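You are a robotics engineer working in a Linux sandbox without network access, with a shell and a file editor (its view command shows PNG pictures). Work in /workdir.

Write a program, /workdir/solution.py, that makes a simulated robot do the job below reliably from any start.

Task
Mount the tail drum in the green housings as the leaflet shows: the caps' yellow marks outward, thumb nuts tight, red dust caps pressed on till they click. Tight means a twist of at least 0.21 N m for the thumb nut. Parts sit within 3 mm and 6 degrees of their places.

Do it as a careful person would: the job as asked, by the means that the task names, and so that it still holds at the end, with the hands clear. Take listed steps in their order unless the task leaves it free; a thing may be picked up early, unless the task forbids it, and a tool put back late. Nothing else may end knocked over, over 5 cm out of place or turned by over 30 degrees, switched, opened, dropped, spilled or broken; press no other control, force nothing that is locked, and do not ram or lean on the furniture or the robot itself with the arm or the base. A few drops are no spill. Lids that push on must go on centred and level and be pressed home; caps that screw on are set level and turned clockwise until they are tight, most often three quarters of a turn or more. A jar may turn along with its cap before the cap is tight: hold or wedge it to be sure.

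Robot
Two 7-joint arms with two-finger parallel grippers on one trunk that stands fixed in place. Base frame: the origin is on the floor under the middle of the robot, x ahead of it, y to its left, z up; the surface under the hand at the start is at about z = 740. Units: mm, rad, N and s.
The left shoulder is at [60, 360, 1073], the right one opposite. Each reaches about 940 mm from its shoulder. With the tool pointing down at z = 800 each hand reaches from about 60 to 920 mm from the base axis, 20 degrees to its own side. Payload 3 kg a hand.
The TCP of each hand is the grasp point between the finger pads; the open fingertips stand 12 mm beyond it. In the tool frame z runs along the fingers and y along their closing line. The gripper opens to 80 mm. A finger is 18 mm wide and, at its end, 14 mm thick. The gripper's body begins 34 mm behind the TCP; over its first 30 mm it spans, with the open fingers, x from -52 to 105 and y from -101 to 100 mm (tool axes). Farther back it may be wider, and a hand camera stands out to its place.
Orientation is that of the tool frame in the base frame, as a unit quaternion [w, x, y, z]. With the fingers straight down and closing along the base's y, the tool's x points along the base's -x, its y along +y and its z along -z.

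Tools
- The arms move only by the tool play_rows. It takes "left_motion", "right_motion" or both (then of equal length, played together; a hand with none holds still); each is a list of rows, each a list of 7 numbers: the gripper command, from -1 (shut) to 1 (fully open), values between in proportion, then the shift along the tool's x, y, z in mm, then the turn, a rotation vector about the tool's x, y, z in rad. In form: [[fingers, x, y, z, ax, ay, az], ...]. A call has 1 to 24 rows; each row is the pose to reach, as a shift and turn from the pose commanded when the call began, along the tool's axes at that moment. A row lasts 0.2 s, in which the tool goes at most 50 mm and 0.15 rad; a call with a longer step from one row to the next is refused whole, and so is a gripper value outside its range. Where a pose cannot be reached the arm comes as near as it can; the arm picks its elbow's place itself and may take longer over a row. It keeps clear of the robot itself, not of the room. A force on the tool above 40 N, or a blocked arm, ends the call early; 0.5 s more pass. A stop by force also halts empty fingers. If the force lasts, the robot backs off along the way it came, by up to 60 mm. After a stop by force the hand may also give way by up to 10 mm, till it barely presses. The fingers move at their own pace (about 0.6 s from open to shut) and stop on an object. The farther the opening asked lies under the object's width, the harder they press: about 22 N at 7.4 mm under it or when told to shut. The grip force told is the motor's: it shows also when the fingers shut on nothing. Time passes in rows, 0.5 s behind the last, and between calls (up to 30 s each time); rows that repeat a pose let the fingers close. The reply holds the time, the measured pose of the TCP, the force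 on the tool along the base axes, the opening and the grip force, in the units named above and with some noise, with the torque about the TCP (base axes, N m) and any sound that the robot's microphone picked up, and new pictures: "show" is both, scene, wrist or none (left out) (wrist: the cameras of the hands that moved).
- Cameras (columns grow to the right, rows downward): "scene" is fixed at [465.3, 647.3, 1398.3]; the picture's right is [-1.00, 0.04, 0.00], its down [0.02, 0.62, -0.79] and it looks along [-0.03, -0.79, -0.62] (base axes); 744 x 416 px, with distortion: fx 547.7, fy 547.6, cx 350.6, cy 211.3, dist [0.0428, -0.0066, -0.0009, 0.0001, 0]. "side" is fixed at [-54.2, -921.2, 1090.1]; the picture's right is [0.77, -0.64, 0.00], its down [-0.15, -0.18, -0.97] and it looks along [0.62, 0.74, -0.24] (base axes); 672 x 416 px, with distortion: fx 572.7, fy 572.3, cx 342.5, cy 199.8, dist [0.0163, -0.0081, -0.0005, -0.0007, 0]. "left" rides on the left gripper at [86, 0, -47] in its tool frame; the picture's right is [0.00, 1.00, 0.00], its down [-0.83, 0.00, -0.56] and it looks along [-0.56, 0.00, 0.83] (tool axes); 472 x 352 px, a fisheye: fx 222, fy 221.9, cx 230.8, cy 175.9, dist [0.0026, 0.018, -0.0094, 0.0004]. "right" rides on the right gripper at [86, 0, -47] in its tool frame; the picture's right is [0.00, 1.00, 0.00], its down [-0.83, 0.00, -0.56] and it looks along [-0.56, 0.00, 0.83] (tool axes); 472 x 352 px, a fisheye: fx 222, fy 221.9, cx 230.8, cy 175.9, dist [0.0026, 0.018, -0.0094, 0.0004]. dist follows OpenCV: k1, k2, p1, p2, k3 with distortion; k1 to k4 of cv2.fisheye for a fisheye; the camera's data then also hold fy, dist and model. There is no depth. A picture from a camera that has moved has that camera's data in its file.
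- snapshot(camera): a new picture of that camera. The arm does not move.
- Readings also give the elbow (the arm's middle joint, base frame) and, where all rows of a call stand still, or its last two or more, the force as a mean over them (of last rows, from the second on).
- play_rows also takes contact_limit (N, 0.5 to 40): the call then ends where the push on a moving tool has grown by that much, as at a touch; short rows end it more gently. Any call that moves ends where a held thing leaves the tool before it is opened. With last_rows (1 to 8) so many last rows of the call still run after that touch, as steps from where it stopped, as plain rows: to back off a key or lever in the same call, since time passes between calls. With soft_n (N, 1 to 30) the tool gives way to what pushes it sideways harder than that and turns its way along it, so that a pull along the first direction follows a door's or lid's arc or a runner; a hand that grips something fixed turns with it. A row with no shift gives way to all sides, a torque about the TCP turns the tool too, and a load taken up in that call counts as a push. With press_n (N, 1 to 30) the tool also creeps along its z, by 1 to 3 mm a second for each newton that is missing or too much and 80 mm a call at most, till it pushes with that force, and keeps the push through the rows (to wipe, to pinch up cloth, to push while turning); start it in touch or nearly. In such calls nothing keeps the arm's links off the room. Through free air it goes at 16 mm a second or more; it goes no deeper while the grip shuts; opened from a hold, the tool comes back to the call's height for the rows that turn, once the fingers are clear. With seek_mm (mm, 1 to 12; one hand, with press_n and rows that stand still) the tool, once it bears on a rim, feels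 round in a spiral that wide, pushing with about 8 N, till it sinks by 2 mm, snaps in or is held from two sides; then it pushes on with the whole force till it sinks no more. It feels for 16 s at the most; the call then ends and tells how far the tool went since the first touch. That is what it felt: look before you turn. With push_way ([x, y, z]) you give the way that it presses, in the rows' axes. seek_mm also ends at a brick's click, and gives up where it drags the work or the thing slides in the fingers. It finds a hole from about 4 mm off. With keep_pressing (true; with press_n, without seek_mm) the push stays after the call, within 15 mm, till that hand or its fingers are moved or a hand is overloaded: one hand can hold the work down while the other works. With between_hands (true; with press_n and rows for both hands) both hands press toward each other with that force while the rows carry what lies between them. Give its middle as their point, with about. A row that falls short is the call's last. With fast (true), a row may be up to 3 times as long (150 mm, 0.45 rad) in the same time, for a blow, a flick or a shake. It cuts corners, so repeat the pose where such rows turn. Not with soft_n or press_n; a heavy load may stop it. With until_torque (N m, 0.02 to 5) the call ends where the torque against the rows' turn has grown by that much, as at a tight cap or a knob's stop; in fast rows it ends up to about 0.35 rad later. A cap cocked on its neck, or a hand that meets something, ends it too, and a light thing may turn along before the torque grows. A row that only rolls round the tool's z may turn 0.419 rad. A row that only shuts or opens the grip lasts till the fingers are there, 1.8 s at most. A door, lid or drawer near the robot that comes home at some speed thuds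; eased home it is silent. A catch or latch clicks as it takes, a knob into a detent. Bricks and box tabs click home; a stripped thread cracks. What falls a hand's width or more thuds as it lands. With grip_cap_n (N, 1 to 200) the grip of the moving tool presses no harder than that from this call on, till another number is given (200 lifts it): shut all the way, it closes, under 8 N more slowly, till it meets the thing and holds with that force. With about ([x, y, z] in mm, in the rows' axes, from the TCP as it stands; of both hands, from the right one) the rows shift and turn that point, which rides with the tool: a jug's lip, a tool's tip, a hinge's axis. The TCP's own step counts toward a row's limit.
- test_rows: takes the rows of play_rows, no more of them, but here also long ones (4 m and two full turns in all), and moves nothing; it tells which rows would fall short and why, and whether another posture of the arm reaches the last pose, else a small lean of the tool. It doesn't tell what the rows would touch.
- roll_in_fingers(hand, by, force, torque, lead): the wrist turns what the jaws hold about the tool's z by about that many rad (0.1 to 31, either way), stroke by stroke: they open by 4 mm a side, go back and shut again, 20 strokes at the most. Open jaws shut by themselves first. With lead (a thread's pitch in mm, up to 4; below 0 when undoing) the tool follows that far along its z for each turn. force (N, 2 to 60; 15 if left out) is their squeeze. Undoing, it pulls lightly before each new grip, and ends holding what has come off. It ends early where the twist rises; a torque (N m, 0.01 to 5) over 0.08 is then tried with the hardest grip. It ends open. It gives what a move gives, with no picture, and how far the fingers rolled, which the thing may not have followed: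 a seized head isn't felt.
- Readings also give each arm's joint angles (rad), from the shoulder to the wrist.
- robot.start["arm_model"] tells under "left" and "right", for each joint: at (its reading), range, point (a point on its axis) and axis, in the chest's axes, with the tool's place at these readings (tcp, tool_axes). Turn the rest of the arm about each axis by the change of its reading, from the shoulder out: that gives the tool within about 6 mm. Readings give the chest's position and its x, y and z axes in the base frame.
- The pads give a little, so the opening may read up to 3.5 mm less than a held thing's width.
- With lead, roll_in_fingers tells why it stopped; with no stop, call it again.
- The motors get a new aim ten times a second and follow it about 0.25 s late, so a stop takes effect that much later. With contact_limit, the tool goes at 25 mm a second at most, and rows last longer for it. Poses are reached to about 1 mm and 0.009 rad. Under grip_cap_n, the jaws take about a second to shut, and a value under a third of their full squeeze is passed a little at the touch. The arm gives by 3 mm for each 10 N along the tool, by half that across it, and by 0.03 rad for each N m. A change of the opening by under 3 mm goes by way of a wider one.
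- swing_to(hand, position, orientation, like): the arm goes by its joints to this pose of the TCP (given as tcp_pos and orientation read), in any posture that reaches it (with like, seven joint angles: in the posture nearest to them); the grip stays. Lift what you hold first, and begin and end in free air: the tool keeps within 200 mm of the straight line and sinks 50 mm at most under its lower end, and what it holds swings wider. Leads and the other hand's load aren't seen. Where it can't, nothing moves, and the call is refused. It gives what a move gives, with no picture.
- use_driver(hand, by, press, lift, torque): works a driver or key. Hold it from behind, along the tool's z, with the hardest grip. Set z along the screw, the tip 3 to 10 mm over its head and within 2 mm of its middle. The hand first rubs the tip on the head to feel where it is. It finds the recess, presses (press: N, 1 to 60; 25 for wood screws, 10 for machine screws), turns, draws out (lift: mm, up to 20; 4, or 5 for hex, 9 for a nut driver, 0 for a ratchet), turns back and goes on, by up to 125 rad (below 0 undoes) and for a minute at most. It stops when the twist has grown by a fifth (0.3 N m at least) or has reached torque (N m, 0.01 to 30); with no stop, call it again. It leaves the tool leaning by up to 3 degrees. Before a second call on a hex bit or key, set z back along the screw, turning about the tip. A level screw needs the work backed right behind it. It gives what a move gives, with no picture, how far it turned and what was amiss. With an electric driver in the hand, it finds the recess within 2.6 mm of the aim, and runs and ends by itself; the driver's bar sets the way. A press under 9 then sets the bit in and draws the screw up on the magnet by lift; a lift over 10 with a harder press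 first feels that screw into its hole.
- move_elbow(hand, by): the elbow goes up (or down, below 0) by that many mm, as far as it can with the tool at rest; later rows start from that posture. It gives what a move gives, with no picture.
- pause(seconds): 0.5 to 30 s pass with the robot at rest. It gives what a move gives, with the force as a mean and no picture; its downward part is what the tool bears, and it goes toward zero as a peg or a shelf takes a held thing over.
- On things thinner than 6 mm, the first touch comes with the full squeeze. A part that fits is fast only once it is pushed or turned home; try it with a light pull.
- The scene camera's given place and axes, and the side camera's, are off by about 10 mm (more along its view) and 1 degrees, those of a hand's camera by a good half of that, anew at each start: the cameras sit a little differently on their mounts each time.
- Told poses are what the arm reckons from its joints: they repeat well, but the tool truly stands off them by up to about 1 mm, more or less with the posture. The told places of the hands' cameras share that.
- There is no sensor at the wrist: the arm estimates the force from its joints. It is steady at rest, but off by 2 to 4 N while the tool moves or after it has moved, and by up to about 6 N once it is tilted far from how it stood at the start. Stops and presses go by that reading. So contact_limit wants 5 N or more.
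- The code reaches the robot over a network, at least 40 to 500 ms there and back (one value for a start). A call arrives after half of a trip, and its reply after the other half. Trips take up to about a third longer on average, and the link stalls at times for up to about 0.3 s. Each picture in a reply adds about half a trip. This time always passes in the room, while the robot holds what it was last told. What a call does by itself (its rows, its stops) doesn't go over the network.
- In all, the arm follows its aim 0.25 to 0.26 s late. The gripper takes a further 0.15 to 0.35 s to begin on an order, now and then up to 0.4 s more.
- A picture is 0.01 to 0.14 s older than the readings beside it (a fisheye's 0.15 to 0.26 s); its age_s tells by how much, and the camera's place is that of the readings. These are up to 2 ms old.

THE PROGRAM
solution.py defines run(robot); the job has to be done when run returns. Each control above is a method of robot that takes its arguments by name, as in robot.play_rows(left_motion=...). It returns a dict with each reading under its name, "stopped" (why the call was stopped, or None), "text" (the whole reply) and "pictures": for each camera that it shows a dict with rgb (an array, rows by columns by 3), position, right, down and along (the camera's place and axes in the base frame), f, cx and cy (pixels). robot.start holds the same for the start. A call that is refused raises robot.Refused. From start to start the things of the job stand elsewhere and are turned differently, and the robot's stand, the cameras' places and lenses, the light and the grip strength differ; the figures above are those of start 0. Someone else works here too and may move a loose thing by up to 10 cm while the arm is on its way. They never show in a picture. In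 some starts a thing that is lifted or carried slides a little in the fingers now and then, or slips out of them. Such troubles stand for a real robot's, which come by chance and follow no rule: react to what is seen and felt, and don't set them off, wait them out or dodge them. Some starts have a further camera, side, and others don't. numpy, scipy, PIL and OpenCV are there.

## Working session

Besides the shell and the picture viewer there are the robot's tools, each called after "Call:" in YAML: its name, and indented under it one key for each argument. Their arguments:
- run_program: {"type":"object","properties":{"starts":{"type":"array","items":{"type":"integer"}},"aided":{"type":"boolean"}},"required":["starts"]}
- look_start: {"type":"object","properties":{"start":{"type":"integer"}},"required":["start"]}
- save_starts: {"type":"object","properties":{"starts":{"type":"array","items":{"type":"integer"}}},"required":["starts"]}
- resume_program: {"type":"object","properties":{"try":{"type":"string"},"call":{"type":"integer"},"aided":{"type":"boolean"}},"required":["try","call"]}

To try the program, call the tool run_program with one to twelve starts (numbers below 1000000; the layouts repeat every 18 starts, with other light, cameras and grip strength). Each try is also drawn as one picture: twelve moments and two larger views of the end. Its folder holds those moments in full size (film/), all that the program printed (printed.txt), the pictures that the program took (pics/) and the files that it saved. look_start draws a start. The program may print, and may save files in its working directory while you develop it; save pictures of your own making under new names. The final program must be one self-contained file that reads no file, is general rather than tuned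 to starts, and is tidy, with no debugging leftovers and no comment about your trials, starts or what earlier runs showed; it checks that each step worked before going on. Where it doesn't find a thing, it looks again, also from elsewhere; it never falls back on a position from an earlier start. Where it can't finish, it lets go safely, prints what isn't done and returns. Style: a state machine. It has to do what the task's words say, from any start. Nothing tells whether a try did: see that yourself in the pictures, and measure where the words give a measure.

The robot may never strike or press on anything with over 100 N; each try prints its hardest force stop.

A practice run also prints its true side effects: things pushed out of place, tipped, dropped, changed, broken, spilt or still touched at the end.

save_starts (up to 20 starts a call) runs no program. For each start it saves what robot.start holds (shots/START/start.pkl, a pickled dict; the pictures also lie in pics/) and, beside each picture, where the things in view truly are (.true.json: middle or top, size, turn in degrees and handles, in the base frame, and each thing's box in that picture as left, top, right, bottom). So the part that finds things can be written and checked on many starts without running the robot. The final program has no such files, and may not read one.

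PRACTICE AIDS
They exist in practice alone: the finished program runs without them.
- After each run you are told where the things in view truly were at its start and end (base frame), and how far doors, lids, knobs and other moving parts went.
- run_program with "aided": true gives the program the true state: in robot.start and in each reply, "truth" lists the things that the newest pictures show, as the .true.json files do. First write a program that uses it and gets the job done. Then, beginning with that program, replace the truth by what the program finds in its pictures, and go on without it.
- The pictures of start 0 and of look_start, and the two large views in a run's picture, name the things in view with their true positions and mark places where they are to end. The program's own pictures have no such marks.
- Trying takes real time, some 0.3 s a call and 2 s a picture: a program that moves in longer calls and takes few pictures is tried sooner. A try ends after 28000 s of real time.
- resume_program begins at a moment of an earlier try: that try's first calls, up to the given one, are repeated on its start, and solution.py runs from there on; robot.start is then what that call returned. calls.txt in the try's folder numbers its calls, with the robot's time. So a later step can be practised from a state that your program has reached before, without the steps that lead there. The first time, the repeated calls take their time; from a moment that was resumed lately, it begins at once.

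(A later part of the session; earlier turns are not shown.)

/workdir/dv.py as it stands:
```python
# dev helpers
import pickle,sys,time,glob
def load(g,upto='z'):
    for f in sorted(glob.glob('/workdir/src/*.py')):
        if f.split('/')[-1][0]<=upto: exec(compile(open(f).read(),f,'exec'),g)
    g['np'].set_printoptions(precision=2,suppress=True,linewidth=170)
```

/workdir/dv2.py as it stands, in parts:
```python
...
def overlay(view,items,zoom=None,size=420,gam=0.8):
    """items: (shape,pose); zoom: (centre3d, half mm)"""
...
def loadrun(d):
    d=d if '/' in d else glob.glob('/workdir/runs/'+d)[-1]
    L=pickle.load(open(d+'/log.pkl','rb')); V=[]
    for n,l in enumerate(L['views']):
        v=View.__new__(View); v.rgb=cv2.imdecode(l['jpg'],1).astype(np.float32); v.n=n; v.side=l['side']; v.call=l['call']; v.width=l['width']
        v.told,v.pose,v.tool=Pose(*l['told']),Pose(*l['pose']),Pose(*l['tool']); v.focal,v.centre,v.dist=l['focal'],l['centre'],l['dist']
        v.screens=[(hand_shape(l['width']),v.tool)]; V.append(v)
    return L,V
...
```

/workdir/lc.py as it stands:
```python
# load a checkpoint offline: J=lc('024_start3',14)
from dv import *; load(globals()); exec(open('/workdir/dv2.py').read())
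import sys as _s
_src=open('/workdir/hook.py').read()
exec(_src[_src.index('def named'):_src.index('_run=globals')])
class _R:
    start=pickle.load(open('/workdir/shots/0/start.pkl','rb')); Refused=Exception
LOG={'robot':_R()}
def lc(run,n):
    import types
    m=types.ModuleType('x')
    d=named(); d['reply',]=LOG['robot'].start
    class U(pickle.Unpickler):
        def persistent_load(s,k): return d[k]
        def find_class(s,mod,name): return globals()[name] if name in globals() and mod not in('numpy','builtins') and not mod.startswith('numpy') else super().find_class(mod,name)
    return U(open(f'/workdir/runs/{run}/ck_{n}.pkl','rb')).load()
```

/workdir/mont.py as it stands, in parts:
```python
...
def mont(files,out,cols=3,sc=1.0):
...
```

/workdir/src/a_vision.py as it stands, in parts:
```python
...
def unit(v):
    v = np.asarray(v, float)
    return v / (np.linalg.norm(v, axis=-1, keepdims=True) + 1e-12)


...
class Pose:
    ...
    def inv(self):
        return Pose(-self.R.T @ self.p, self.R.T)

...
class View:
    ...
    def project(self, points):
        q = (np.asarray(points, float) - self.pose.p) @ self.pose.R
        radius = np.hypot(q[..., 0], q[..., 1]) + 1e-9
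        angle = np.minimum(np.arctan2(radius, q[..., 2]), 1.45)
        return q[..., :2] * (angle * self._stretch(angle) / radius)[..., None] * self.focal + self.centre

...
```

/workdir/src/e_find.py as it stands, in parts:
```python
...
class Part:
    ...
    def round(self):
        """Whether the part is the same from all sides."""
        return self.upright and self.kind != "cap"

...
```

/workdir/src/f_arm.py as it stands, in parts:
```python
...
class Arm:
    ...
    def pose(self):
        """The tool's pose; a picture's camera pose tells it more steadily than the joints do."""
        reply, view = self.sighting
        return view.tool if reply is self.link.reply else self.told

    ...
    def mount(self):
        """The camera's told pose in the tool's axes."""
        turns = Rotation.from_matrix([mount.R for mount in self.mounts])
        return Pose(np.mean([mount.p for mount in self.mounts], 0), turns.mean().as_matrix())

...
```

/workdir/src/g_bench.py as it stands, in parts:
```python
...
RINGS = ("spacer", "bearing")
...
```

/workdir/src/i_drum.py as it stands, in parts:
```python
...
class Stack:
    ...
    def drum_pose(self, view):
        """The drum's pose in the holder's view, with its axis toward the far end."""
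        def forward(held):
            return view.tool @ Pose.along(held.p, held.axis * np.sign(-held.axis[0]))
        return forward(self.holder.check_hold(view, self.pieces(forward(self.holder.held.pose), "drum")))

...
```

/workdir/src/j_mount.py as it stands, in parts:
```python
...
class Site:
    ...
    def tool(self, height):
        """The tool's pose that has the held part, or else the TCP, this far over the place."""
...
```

View /workdir/v/a.png

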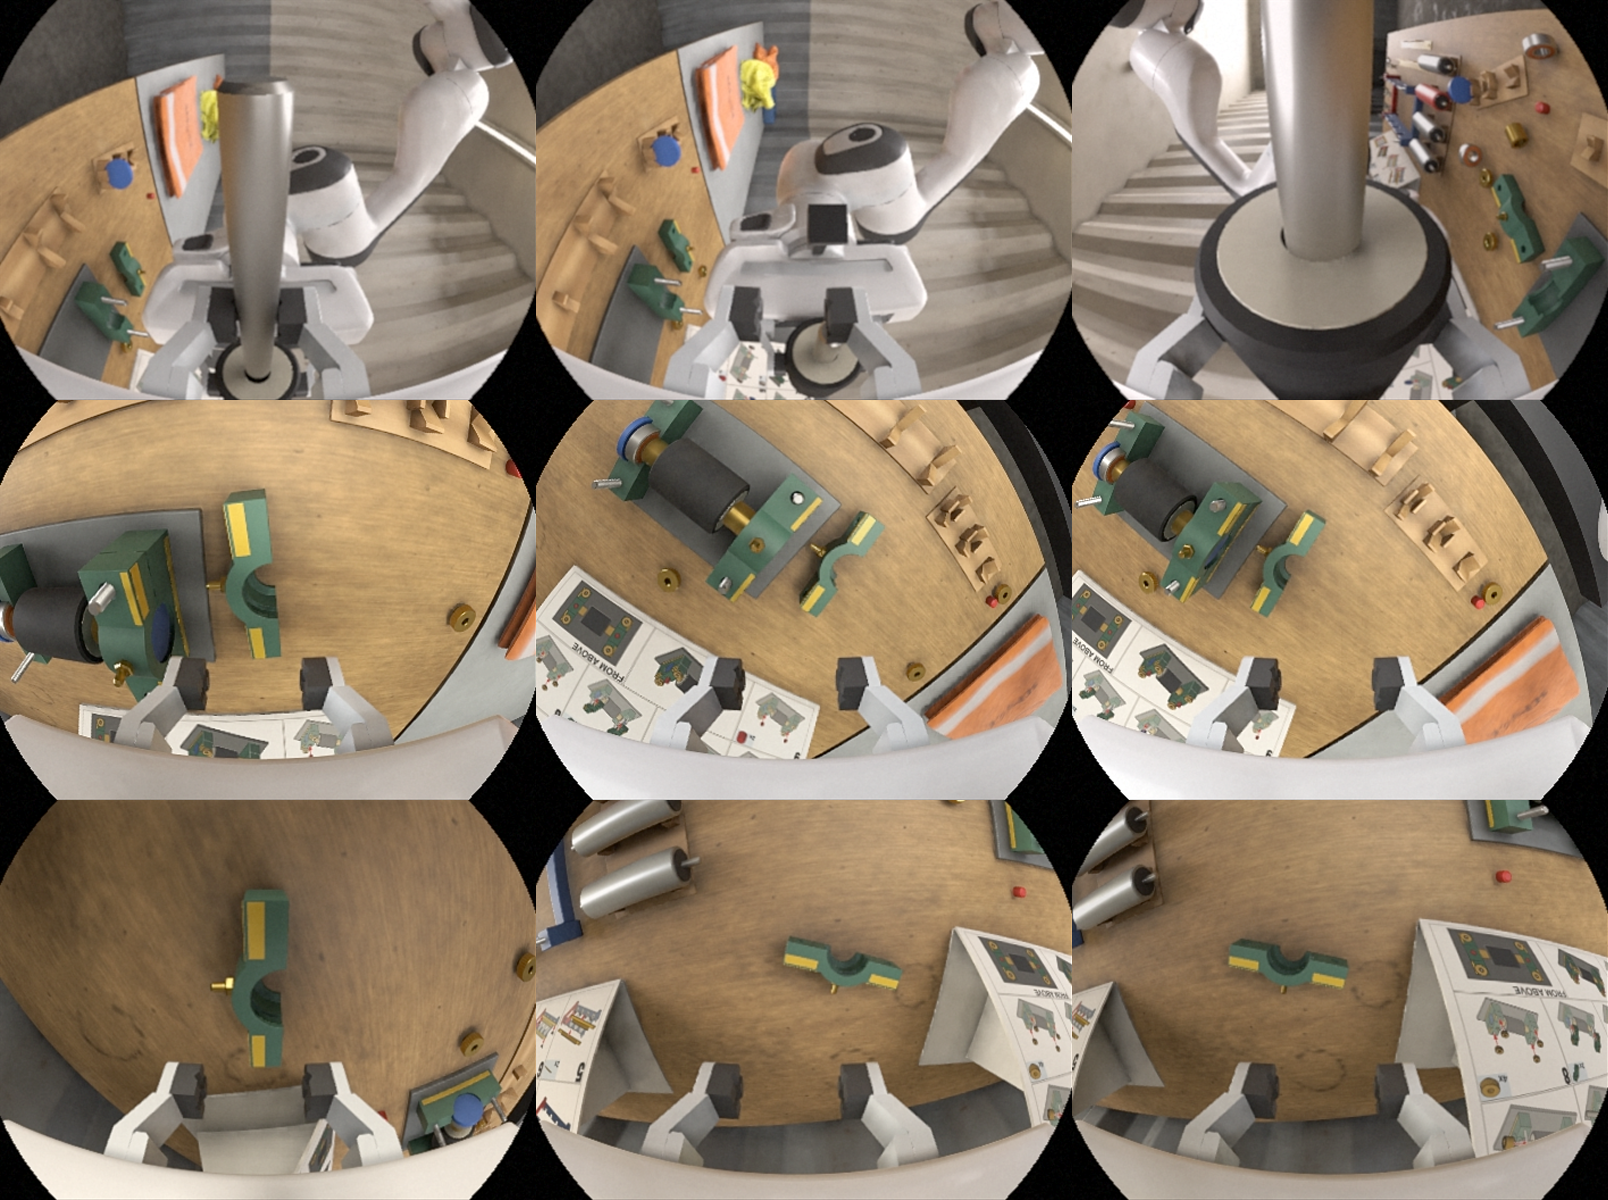

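```bash
cd /workdir; grep "calib\|pick left drum" runs/052_start67/printed.txt | cut -c1-200; grep -h "pick left drum.*True" runs/052*/printed.txt runs/046*/printed.txt runs/027*/printed.txt | sed 's/.* w //' | tr '\n' ';'; cat > q.py <<'E'
exec(open('/workdir/lc.py').read())
H,J,st=lc('052_start67',79); L,V=loadrun('052_start67')
a=H.arms[0]; print(a.held.pose.p,a.held.pose.axis, (a.mount@a.camera_error).p,(a.mount@a.camera_error).axis,V[41].focal,V[41].centre)
for run in ('052_start67','052_start66','052_start64','052_start68','052_start69','052_start70','052_start71','052_start72','052_start73','052_start74','052_start75','052_start65'):
    import re as _r
    n=int(_r.search(r'STATE RINGS t\d+ call (\d+)',open(f'/workdir/runs/{run}/printed.txt').read())[1])
    H,J,st=lc(run,n); L,W=loadrun(run); a=H.arms[0]
    v=[w for w in W if w.side=='left' and w.call<=n][-1]
    d=J.stack.drum_pose(v); e=unit((d.inv(v.pose.p))*[1,1,0])*8
    print(run,a.held.pose.p,v.tool.inv(v.pose.p),v.focal[0].round(),v.centre.round(),v.project(d([e+[0,0,-86],e+[0,0,-81],e+[0,0,-77]]))[:,1].round())
L2,V2=loadrun('052_start70')
ims=[overlay(V[i],[],None,400) for i in (41,43,48)]+[overlay(V2[i],[],None,400) for i in (114,115,117)]
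mont(ims,'/workdir/v/a.png',3)
E
python q.py
```

```text
calib [array([ 3.08,  5.96, 14.94]), array([ 1.56, -1.27,  1.9 ])]
pick left drum cost 0.4 True [459.77 110.62 786.68] moved [0.94 0.43 0.02] merit 0.67 w 55.2 [-0.08  0.    1.14] t127
55.5 [-0.21 -0.    1.74] t150;55.4 [-0.23 -0.    2.06] t128;55.8 [-0.03  0.    1.63] t198;55.2 [-0.08  0.    1.14] t127;55.4 [ 0.3 -0.   1.4] t123;55.8 [0.02 0.   0.77] t151;55.5 [-0.52  0.    2.2 ] t155;55.3 [ 0.52 -0.    4.94] t98;55.4 [-0.71 -0.    5.7 ] t102;55.5 [-0.22  0.    1.83] t132;55.4 [-0.46  0.    2.11] t156;55.4 [0.13 0.   1.33] t157;55.4 [ 0.61 -0.    1.99] t207;55.2 [-0.28 -0.    5.62] t110;55.4 [-0.4   0.    2.21] t217;55.4 [0.25 0.   2.28] t134;55.5 [0.11 0.   1.57] t153;55.4 [0.61 0.   0.98] t172;55.0 [-0.57  0.    2.28] t135;55.4 [-0.    0.    1.96] t149;55.8 [-0.72 -0.    1.9 ] t106;56.1 [-0.43 -0.    1.61] t165;55.4 [ 0.02 -0.    1.4 ] t225;55.5 [0.95 0.   2.16] t169;55.2 [ 0.75 -0.    6.44] t61;55.6 [1.29 0.   2.39] t87;55.4 [0.37 0.   1.47] t145;55.2 [ 0.93 -0.    2.23] t194;55.5 [0.69 0.   1.75] t130;55.7 [0.13 0.   1.61] t158;55.5 [0.46 0.   1.63] t147;55.0 [ 1.27 -0.    1.72] t143;55.8 [-0.27  0.    1.87] t122;55.5 [-0.3   0.    1.72] t165;[-0.08  0.    1.14] [ 1. -0. -0.] [ 72.75   2.83 -38.64] [-0.56 -0.    0.83] [222.  221.9] [230.8 175.9]
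052_start67 [-0.08  0.    1.14] [ 72.75   2.83 -38.64] 222.0 [231. 176.] [-44. -12.  16.]
052_start66 [-0.03  0.    1.63] [ 85.16   1.68 -45.61] 222.0 [231. 176.] [36. 64. 86.]
052_start64 [-0.21 -0.    1.74] [ 91.31  -1.56 -44.76] 222.0 [231. 176.] [ 77. 105. 126.]
052_start68 [ 0.3 -0.   1.4] [ 93.69   2.13 -53.1 ] 222.0 [231. 176.] [ 78. 101. 119.]
052_start69 [0.02 0.   0.77] [ 80.59   2.45 -46.03] 222.0 [231. 176.] [10. 39. 62.]
052_start70 [-0.52  0.    2.2 ] [ 91.98   0.41 -52.93] 222.0 [231. 176.] [ 74.  97. 115.]
052_start71 [ 0.52 -0.    4.94] [ 93.86   3.51 -50.18] 222.0 [231. 176.] [ 76.  99. 116.]
052_start72 [-0.82  0.59  7.32] [ 87.52   0.44 -50.82] 222.0 [231. 176.] [55. 77. 94.]
052_start73 [-0.22  0.    1.83] [ 89.86  -3.97 -49.48] 222.0 [231. 176.] [ 63.  88. 107.]
052_start74 [-0.46  0.    2.11] [ 87.61  -0.97 -56.67] 222.0 [231. 176.] [53. 74. 91.]
052_start75 [ 0.61 -0.    1.99] [ 84.66   6.44 -53.24] 222.0 [231. 176.] [33. 57. 75.]
052_start65 [-0.23 -0.    2.06] [ 87.46  -0.9  -58.3 ] 222.0 [231. 176.] [47. 68. 85.]
```

View /workdir/v/a.png

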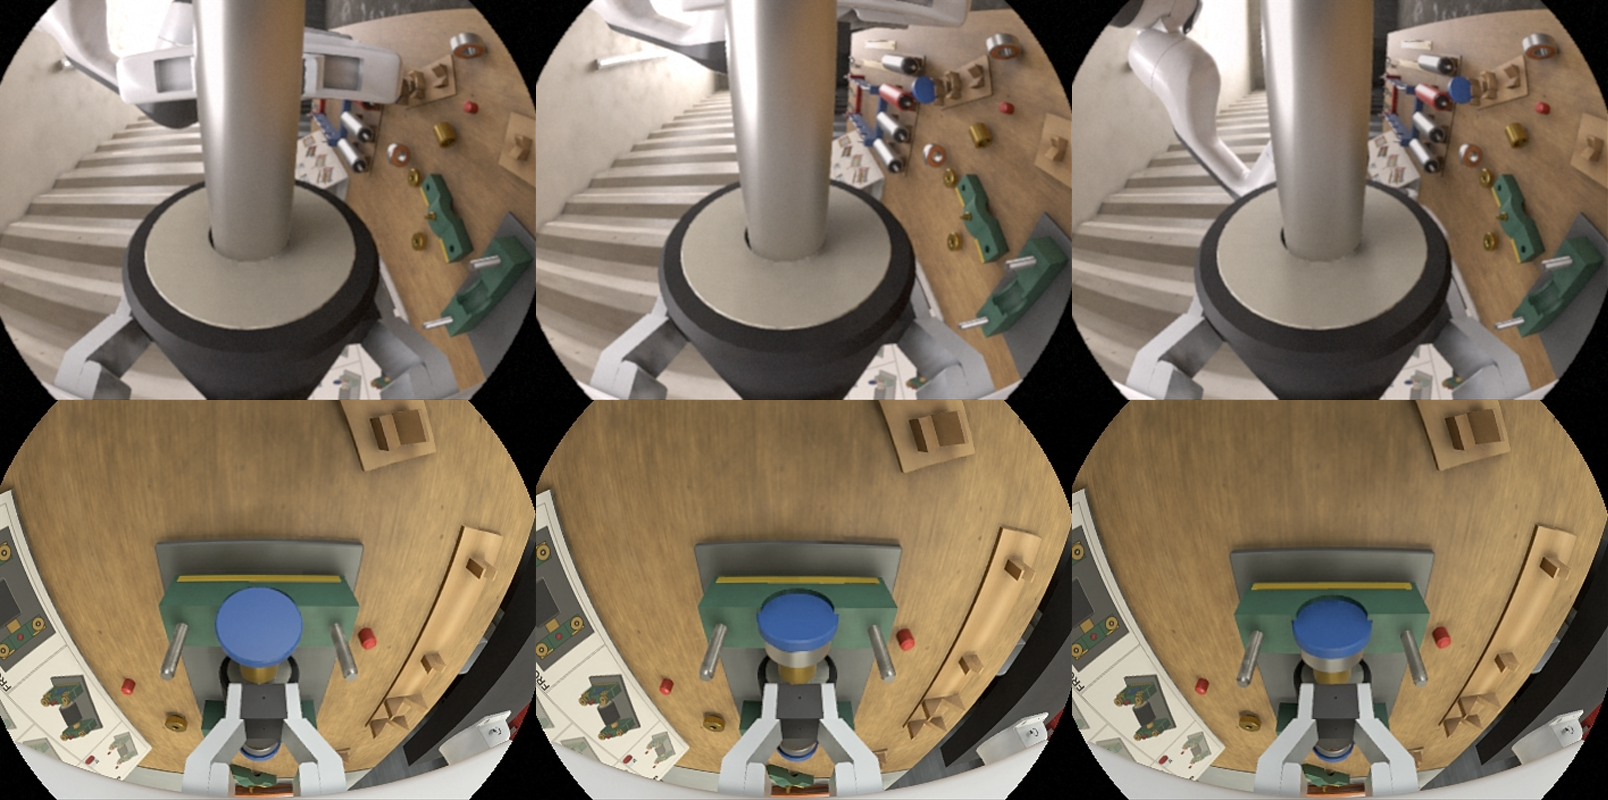

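```bash
cd /workdir && wc -l src/*.py && cat src/a_vision.py src/b_shapes.py
```

```text
   205 src/a_vision.py
   183 src/b_shapes.py
    76 src/c_parts.py
    88 src/d_calib.py
   226 src/e_find.py
   313 src/f_arm.py
   228 src/g_bench.py
   280 src/h_hands.py
   223 src/i_drum.py
   290 src/j_mount.py
   208 src/k_job.py
  2320 total
"""Mounts the conveyor tail drum in its housings with two arms and the hand cameras."""
import itertools
import re
from contextlib import suppress
from dataclasses import dataclass
from enum import Enum
from functools import cached_property, lru_cache

import cv2
import numpy as np
from scipy import ndimage
from scipy.optimize import least_squares
from scipy.spatial import cKDTree
from scipy.spatial.transform import Rotation

DEG = np.pi / 180
EX, EY, EZ = np.eye(3)
HANDS = ("left", "right")
BENCH = 740.0


# ---------------------------------------------------------------- geometry

def unit(v):
    v = np.asarray(v, float)
    return v / (np.linalg.norm(v, axis=-1, keepdims=True) + 1e-12)


def norm(v):
    return float(np.linalg.norm(v))


def turn(rotvec):
    return cv2.Rodrigues(np.asarray(rotvec, float))[0]


def rotvec_of(matrix):
    return Rotation.from_matrix(matrix).as_rotvec()


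def ramp(value, zero, one):
    return np.clip((value - zero) / (one - zero), 0, 1)


def wrap(angle):
    return (angle + np.pi) % (2 * np.pi) - np.pi


def heading(v):
    return float(np.arctan2(v[1], v[0]))


def level(angle):
    return np.array([np.cos(angle), np.sin(angle), 0.0])


def turn_between(a, b):
    """The smallest rotation that takes direction a to direction b."""
    axis = np.cross(a, b)
    return turn(unit(axis) * np.arctan2(norm(axis), np.dot(a, b)))


class Pose:
    """A rigid placement: rotation R and position p."""

    def __init__(self, p=(0, 0, 0), R=np.eye(3)):
        self.p, self.R = np.array(p, float), np.array(R, float)

    def __matmul__(self, other):
        return Pose(self.p + self.R @ other.p, self.R @ other.R)

    def __call__(self, points):
        return np.asarray(points, float) @ self.R.T + self.p

    @property
    def inv(self):
        return Pose(-self.R.T @ self.p, self.R.T)

    @property
    def axis(self):
        return self.R[:, 2]

    def shifted(self, by):
        return Pose(self.p + by, self.R)

    def nudged(self, step):
        """Shifted by step[:3] and turned by step[3:] about its own origin (outer axes)."""
        return Pose(self.p + step[:3], turn(step[3:]) @ self.R)

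    def near(self, other, millimetres, degrees):
        return norm(self.p - other.p) < millimetres and norm(rotvec_of(self.R @ other.R.T)) < degrees * DEG

    @staticmethod
    def along(p, axis):
        """The pose with its z along the axis and its x level."""
        z = unit(axis)
        x = unit(np.cross(EZ, z)) if abs(z[2]) < 0.99 else unit(np.cross(EY, z))
        return Pose(p, np.column_stack([x, np.cross(z, x), z]))


# ---------------------------------------------------------------- pictures

class View:
    """A fisheye picture of a hand camera, with the poses of the camera and of its tool."""

    def __init__(self, picture):
        self.rgb = np.asarray(picture["rgb"], np.float32)
        u, _, vt = np.linalg.svd(np.array([picture[k] for k in ("right", "down", "along")]).T)
        self.told = self.pose = Pose(picture["position"], u @ vt)
        self.focal = np.array([picture["f"], picture["fy"]])
        self.centre = np.array([picture["cx"], picture["cy"]])
        self.dist = np.array(picture["dist"], float)
        self.tool = None
        self.screens = []

    @cached_property
    def opponent(self):
        """Brightness and two colour differences, in which edges are sought."""
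        mix = np.array([[0.3, 0.5, 0.2], [1.5, -1.5, 0], [0.6, 0.6, -1.2]], np.float32)
        return cv2.GaussianBlur(self.rgb, (0, 0), 0.6) @ mix.T

    @cached_property
    def tints(self):
        """How well each pixel matches each material, judged against the bench's own colour."""
        log = np.log(cv2.GaussianBlur(self.rgb, (0, 0), 0.7) + 6)
        tone = np.stack([log[..., 0] - log[..., 1], log[..., 1] - log[..., 2], log[..., 1]], -1)
        wood = np.array([0.24, 0.39, 4.84], np.float32)
        for width in (0.14, 0.08):
            near = (np.abs(tone - wood) < [width, 1.4 * width, 1]).all(-1)
            if near.mean() > 0.03:
                wood = np.median(tone[near], 0)
        red, yellow, light = np.moveaxis(tone - wood, -1, 0)
        grey = ramp(np.hypot(red + 0.2, yellow + 0.33), 0.24, 0.13)
        glare = ramp(self.rgb[..., :2].min(-1), 225, 245)
        return {
            "wood": ramp(np.hypot(red, 0.7 * (yellow - 0.02)), 0.17, 0.09),
            "brass": np.maximum(ramp(yellow - 1.3 * red, 0.1, 0.24) * ramp(red, -0.3, -0.2), 0.8 * glare),
            "grey": grey,
            "black": grey * ramp(light, -0.15, -0.45),
            "steel": np.maximum(grey, ramp(red, 0.1, 0.2) * ramp(red - yellow, 0.55, 0.35) * ramp(yellow - 1.3 * red, 0.1, 0)),
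            "green": ramp(red, -0.27, -0.38) * ramp(yellow, -0.55, -0.42),
            "blue": ramp(yellow, -0.45, -0.62) * ramp(red, -0.18, -0.3),
            "red": ramp(red, 0.25, 0.45) * ramp(red - yellow, 0.3, 0.5),
        }

    def shows(self, points):
        """Which points are in the picture and not behind the hand."""
        flat = points.reshape(-1, 3)
        shown = self.inside(self.project(flat))
        for shape, place in self.screens:
            shown[shown] = ~shape.blocks(place.inv(self.pose.p), place.inv(flat[shown]), shrink=-0.8)
        return shown.reshape(points.shape[:-1])

    @cached_property
    def clear(self):
        """A map that is 1 where the picture shows the room and not the hand."""
        rows, columns = self.rgb.shape[:2]
        pixels = np.stack(np.meshgrid(np.arange(0.5, columns, 2), np.arange(0.5, rows, 2)), -1)
        return cv2.resize(self.shows(self.pose(self.rays(pixels) * 200)).astype(np.float32), (columns, rows))

    @cached_property
    def bare_wood(self):
        return self.tints["wood"] * self.clear

    def _stretch(self, angle):
        a, k = angle * angle, self.dist
        return 1 + a * (k[0] + a * (k[1] + a * (k[2] + a * k[3])))

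    def project(self, points):
        q = (np.asarray(points, float) - self.pose.p) @ self.pose.R
        radius = np.hypot(q[..., 0], q[..., 1]) + 1e-9
        angle = np.minimum(np.arctan2(radius, q[..., 2]), 1.45)
        return q[..., :2] * (angle * self._stretch(angle) / radius)[..., None] * self.focal + self.centre

    def rays(self, pixels):
        """Unit rays in the camera's own axes."""
        m = (np.asarray(pixels, float) - self.centre) / self.focal
        radius = np.linalg.norm(m, axis=-1) + 1e-12
        angle = radius
        for _ in range(5):
            angle = radius / self._stretch(angle)
        return np.concatenate([m * (np.sin(angle) / radius)[..., None], np.cos(angle)[..., None]], -1)

    def inside(self, pixels, margin=3):
        rows, columns = self.rgb.shape[:2]
        u, v = pixels[..., 0], pixels[..., 1]
        return ((u > margin) & (u < columns - 1 - margin) & (v > margin) & (v < rows - 1 - margin)
                & (np.hypot(u - self.centre[0], v - self.centre[1]) < 1.03 * self.focal[0] - margin))


def sample(image, pixels, how=cv2.INTER_LINEAR):
    """The image's values at pixel positions of any shape."""
    shape = pixels.shape[:-1]
    flat = pixels.reshape(-1, 2).astype(np.float32)
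    width = 256
    padded = np.zeros((-(-max(len(flat), 1) // width) * width, 2), np.float32)
    padded[:len(flat)] = flat
    values = cv2.remap(image, padded.reshape(-1, width, 2), None, how, borderMode=cv2.BORDER_REPLICATE)
    return values.reshape(-1, *image.shape[2:])[:len(flat)].reshape(*shape, *image.shape[2:])


def on_plane(camera, rays, height):
    """Where rays (in the camera's axes) meet the level plane at this height."""
    way = rays @ camera.R.T
    return camera.p + way * ((height - camera.p[2]) / np.minimum(way[..., 2], -1e-3))[..., None]


# ---------------------------------------------------------------- shapes

class Shape:
    """A thing's sharp edges and the boxes and upright cylinders that fill it, in its own axes."""

    def __init__(self):
        self.points, self.tangents = np.zeros((0, 3)), np.zeros((0, 3))
        self.barrels, self.solids = [], []

    def _add(self, points, tangents):
        self.points = np.vstack([self.points, points])
        self.tangents = np.vstack([self.tangents, np.broadcast_to(tangents, points.shape)])
        return self

    def line(self, *corners):
        for a, b in zip(np.array(corners[:-1], float), np.array(corners[1:], float)):
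            count = max(1, round(norm(b - a) / 2))
            self._add(a + np.outer((np.arange(count) + 0.5) / count, b - a), unit(b - a))
        return self

    def arc(self, centre, radius, u=EX, v=EY, start=0.0, end=2 * np.pi):
        count = max(6, round((end - start) * np.sqrt(radius) * 2.2))
        angle = start + (end - start) * (np.arange(count)[:, None] + 0.5) / count
        return self._add(np.array(centre) + radius * (np.cos(angle) * u + np.sin(angle) * v),
                         np.cos(angle) * v - np.sin(angle) * u)

    def box(self, low, high):
        low, high = np.array(low, float), np.array(high, float)
        self.solids.append((False, (low + high) / 2, np.abs(high - low) / 2))
        return self

    def cylinder(self, radius, low, high, chamfer=0.0, at=(0, 0), rims=(0, 1)):
        self.barrels.append((np.array([*at, 0.0]), radius, low + chamfer + 0.5, high - chamfer - 0.5))
        self.solids.append((True, np.array([*at, (low + high) / 2]),
                            np.array([radius - chamfer / 2] * 2 + [(high - low - chamfer) / 2])))
        for rim in rims:
            self.arc([*at, (low + chamfer / 2, high - chamfer / 2)[rim]], radius - chamfer / 2)
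        return self

    def ring(self, radius, *heights):
        for height in heights:
            self.arc([0, 0, height], radius)
        return self

    def blocks(self, eye, points, shrink=0.35):
        """Which points are hidden from the eye by this shape."""
        hidden = np.zeros(len(points), bool)
        way = points - eye
        way = np.where(np.abs(way) < 1e-9, 1e-9, way)
        for is_round, centre, half in self.solids:
            origin, half = eye - centre, half - shrink
            near, far = (-half * np.sign(way) - origin) / way, (half * np.sign(way) - origin) / way
            if is_round:
                a, b = (way[:, :2] ** 2).sum(1), way[:, :2] @ origin[:2]
                square = b * b - a * (origin[:2] @ origin[:2] - half[0] ** 2)
                root = np.sqrt(np.maximum(square, 0))
                near[:, 0], far[:, 0] = (-b - root) / a, (-b + root) / a
            hidden |= np.maximum(near.max(1), 0) < np.minimum(far.min(1), 1)
        return hidden

    def edges(self, eye):
        """Points and tangents of the edges and outlines that the shape shows to the eye."""
        points, tangents = [self.points], [self.tangents]
        for at, radius, low, high in self.barrels:
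            distance = norm((eye - at)[:2])
            if distance > radius * 1.05:
                heights = np.linspace(low, high, max(3, round((high - low) / 1.5)))
                for side in (-1, 1):
                    foot = at + radius * level(heading(eye - at) + side * np.arccos(radius / distance))
                    points.append(foot + np.outer(heights, EZ))
                    tangents.append(np.tile(EZ, (len(heights), 1)))
        points, tangents = np.vstack(points), np.vstack(tangents)
        shown = ~self.blocks(eye, points)
        return points[shown], tangents[shown]

    @cached_property
    def cloud(self):
        """Points that fill the shape, about 4 mm apart."""
        clouds = []
        for is_round, centre, half in self.solids:
            steps = [np.linspace(-h, h, int(h / 2) + 2) for h in half]
            grid = np.stack(np.meshgrid(*steps), -1).reshape(-1, 3)
            if is_round:
                grid[:, :2] *= (half[0] / np.maximum(np.hypot(grid[:, 0], grid[:, 1]), half[0]))[:, None]
            clouds.append(grid + centre)
        return np.vstack(clouds)

    @cached_property
    def bounds(self):
        return self.cloud.min(0), self.cloud.max(0)

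    @cached_property
    def core(self):
        """Some sixty points spread through the shape, a little inside its skin."""
        cloud = self.cloud
        picked, distance = [], np.linalg.norm(cloud - cloud.mean(0), axis=1)
        for _ in range(60):
            picked.append(cloud[distance.argmax()])
            distance = np.minimum(distance, np.linalg.norm(cloud - picked[-1], axis=1))
        return picked - 1.2 * unit(picked - cloud.mean(0))

    def gap(self, points):
        """Each point's distance from the shape, below zero inside it."""
        gaps = []
        for is_round, centre, half in self.solids:
            over = np.abs(points - centre) - half
            if is_round:
                over = np.stack([np.linalg.norm((points - centre)[..., :2], axis=-1) - half[0], over[..., 2]], -1)
            gaps.append(np.linalg.norm(np.maximum(over, 0), axis=-1) + np.minimum(over.max(-1), 0))
        return np.min(gaps, 0)


def shown_edges(shape, pose, view, screens=()):
    """The shape's edges in the base frame that are in the picture and behind no screen."""
    points, tangents = shape.edges(pose.inv(view.pose.p))
    points, tangents = pose(points), tangents @ pose.R.T
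    shown = view.shows(points)
    for other, place in screens:
        shown &= ~other.blocks(place.inv(view.pose.p), place.inv(points), shrink=-0.8)
    return points[shown], tangents[shown]


def seek_edges(view, points, tangents, reach):
    """For each point: the image normal, the offset along it of the best edge nearby, its strength."""
    pixels = view.project(points)
    along = unit(view.project(points + 0.2 * tangents) - pixels)
    normal = along[:, ::-1] * [-1, 1]
    offsets = np.arange(-reach - 1, reach + 1.01, 0.5)
    spots = pixels[:, None] + offsets[:, None] * normal[:, None]
    profile = sum(sample(view.opponent, spots + k * along[:, None]) for k in (-1, 0, 1)) / 3
    slope = np.linalg.norm(profile[:, 2:] - profile[:, :-2], axis=-1)
    inner = slope[:, 1:-1]
    strength = inner / (profile[:, 2:-2, 0] + 60)
    peak = (inner >= slope[:, :-2]) & (inner > slope[:, 2:])
    merit = peak * np.tanh(strength / 0.12) * np.exp(-0.5 * (offsets[2:-2] / (0.6 * reach)) ** 2)
    rows, best = np.arange(len(points)), merit.argmax(1)
    before, top, after = (slope[rows, best + k] for k in range(3))
    fine = 0.25 * (after - before) / np.maximum(2 * top - before - after, 1e-3)
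    return normal, offsets[2:-2][best] + np.clip(fine, -0.3, 0.3), strength[rows, best] * peak[rows, best]


@dataclass
class Fit:
    """A fitted pose; support is the share of the expected edges that lie where they should."""
    pose: Pose
    support: float
    count: int


def fit(shape, guess, views, spread, axes=np.eye(3), screens=(), reaches=(5, 4, 3, 2, 1.5, 1.5)):
    """Moves the shape onto the edges in the pictures.

    spread holds how far the guess may be off along (mm) and about (degrees) the given axes.
    """
    frame = np.kron(np.eye(2), axes)
    prior = frame @ np.diag(1 / (np.array(spread, float) * np.repeat([1, DEG], 3)) ** 2) @ frame.T
    pose, support, count = guess, 0.0, 0
    for reach in reaches:
        slopes, offsets, trusts = [], [], []
        for view in views:
            points, tangents = shown_edges(shape, pose, view, screens)
            if len(points) < 8:
                continue
            normal, offset, strength = seek_edges(view, points, tangents, reach)
            pixels = view.project(points)
            pull = np.stack([((view.project(points + 0.1 * e) - pixels) * normal).sum(1) for e in np.eye(3)], 1) * 10
            slopes.append(np.hstack([pull, np.cross(points - pose.p, pull)]))
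            offsets.append(offset)
            trusts.append(np.tanh(strength / 0.06) ** 2)
        if not slopes:
            return Fit(guess, 0.0, 0)
        slope, offset, trust = np.vstack(slopes), np.concatenate(offsets), np.concatenate(trusts)
        count = len(offset)
        moved = np.concatenate([pose.p - guess.p, rotvec_of(pose.R @ guess.R.T)])
        step = np.zeros(6)
        for _ in range(4):
            weight = trust / (1 + ((offset - slope @ step) / (0.35 * reach)) ** 2) ** 2 * 4 / max(1, count / 60)
            step = np.linalg.solve(slope.T * weight @ slope + prior, slope.T * weight @ offset - prior @ moved)
        support = float(np.mean(trust * np.exp(-0.5 * ((offset - slope @ step) / 0.8) ** 2)))
        pose = pose.nudged(step)
    return Fit(pose, support, count)
```

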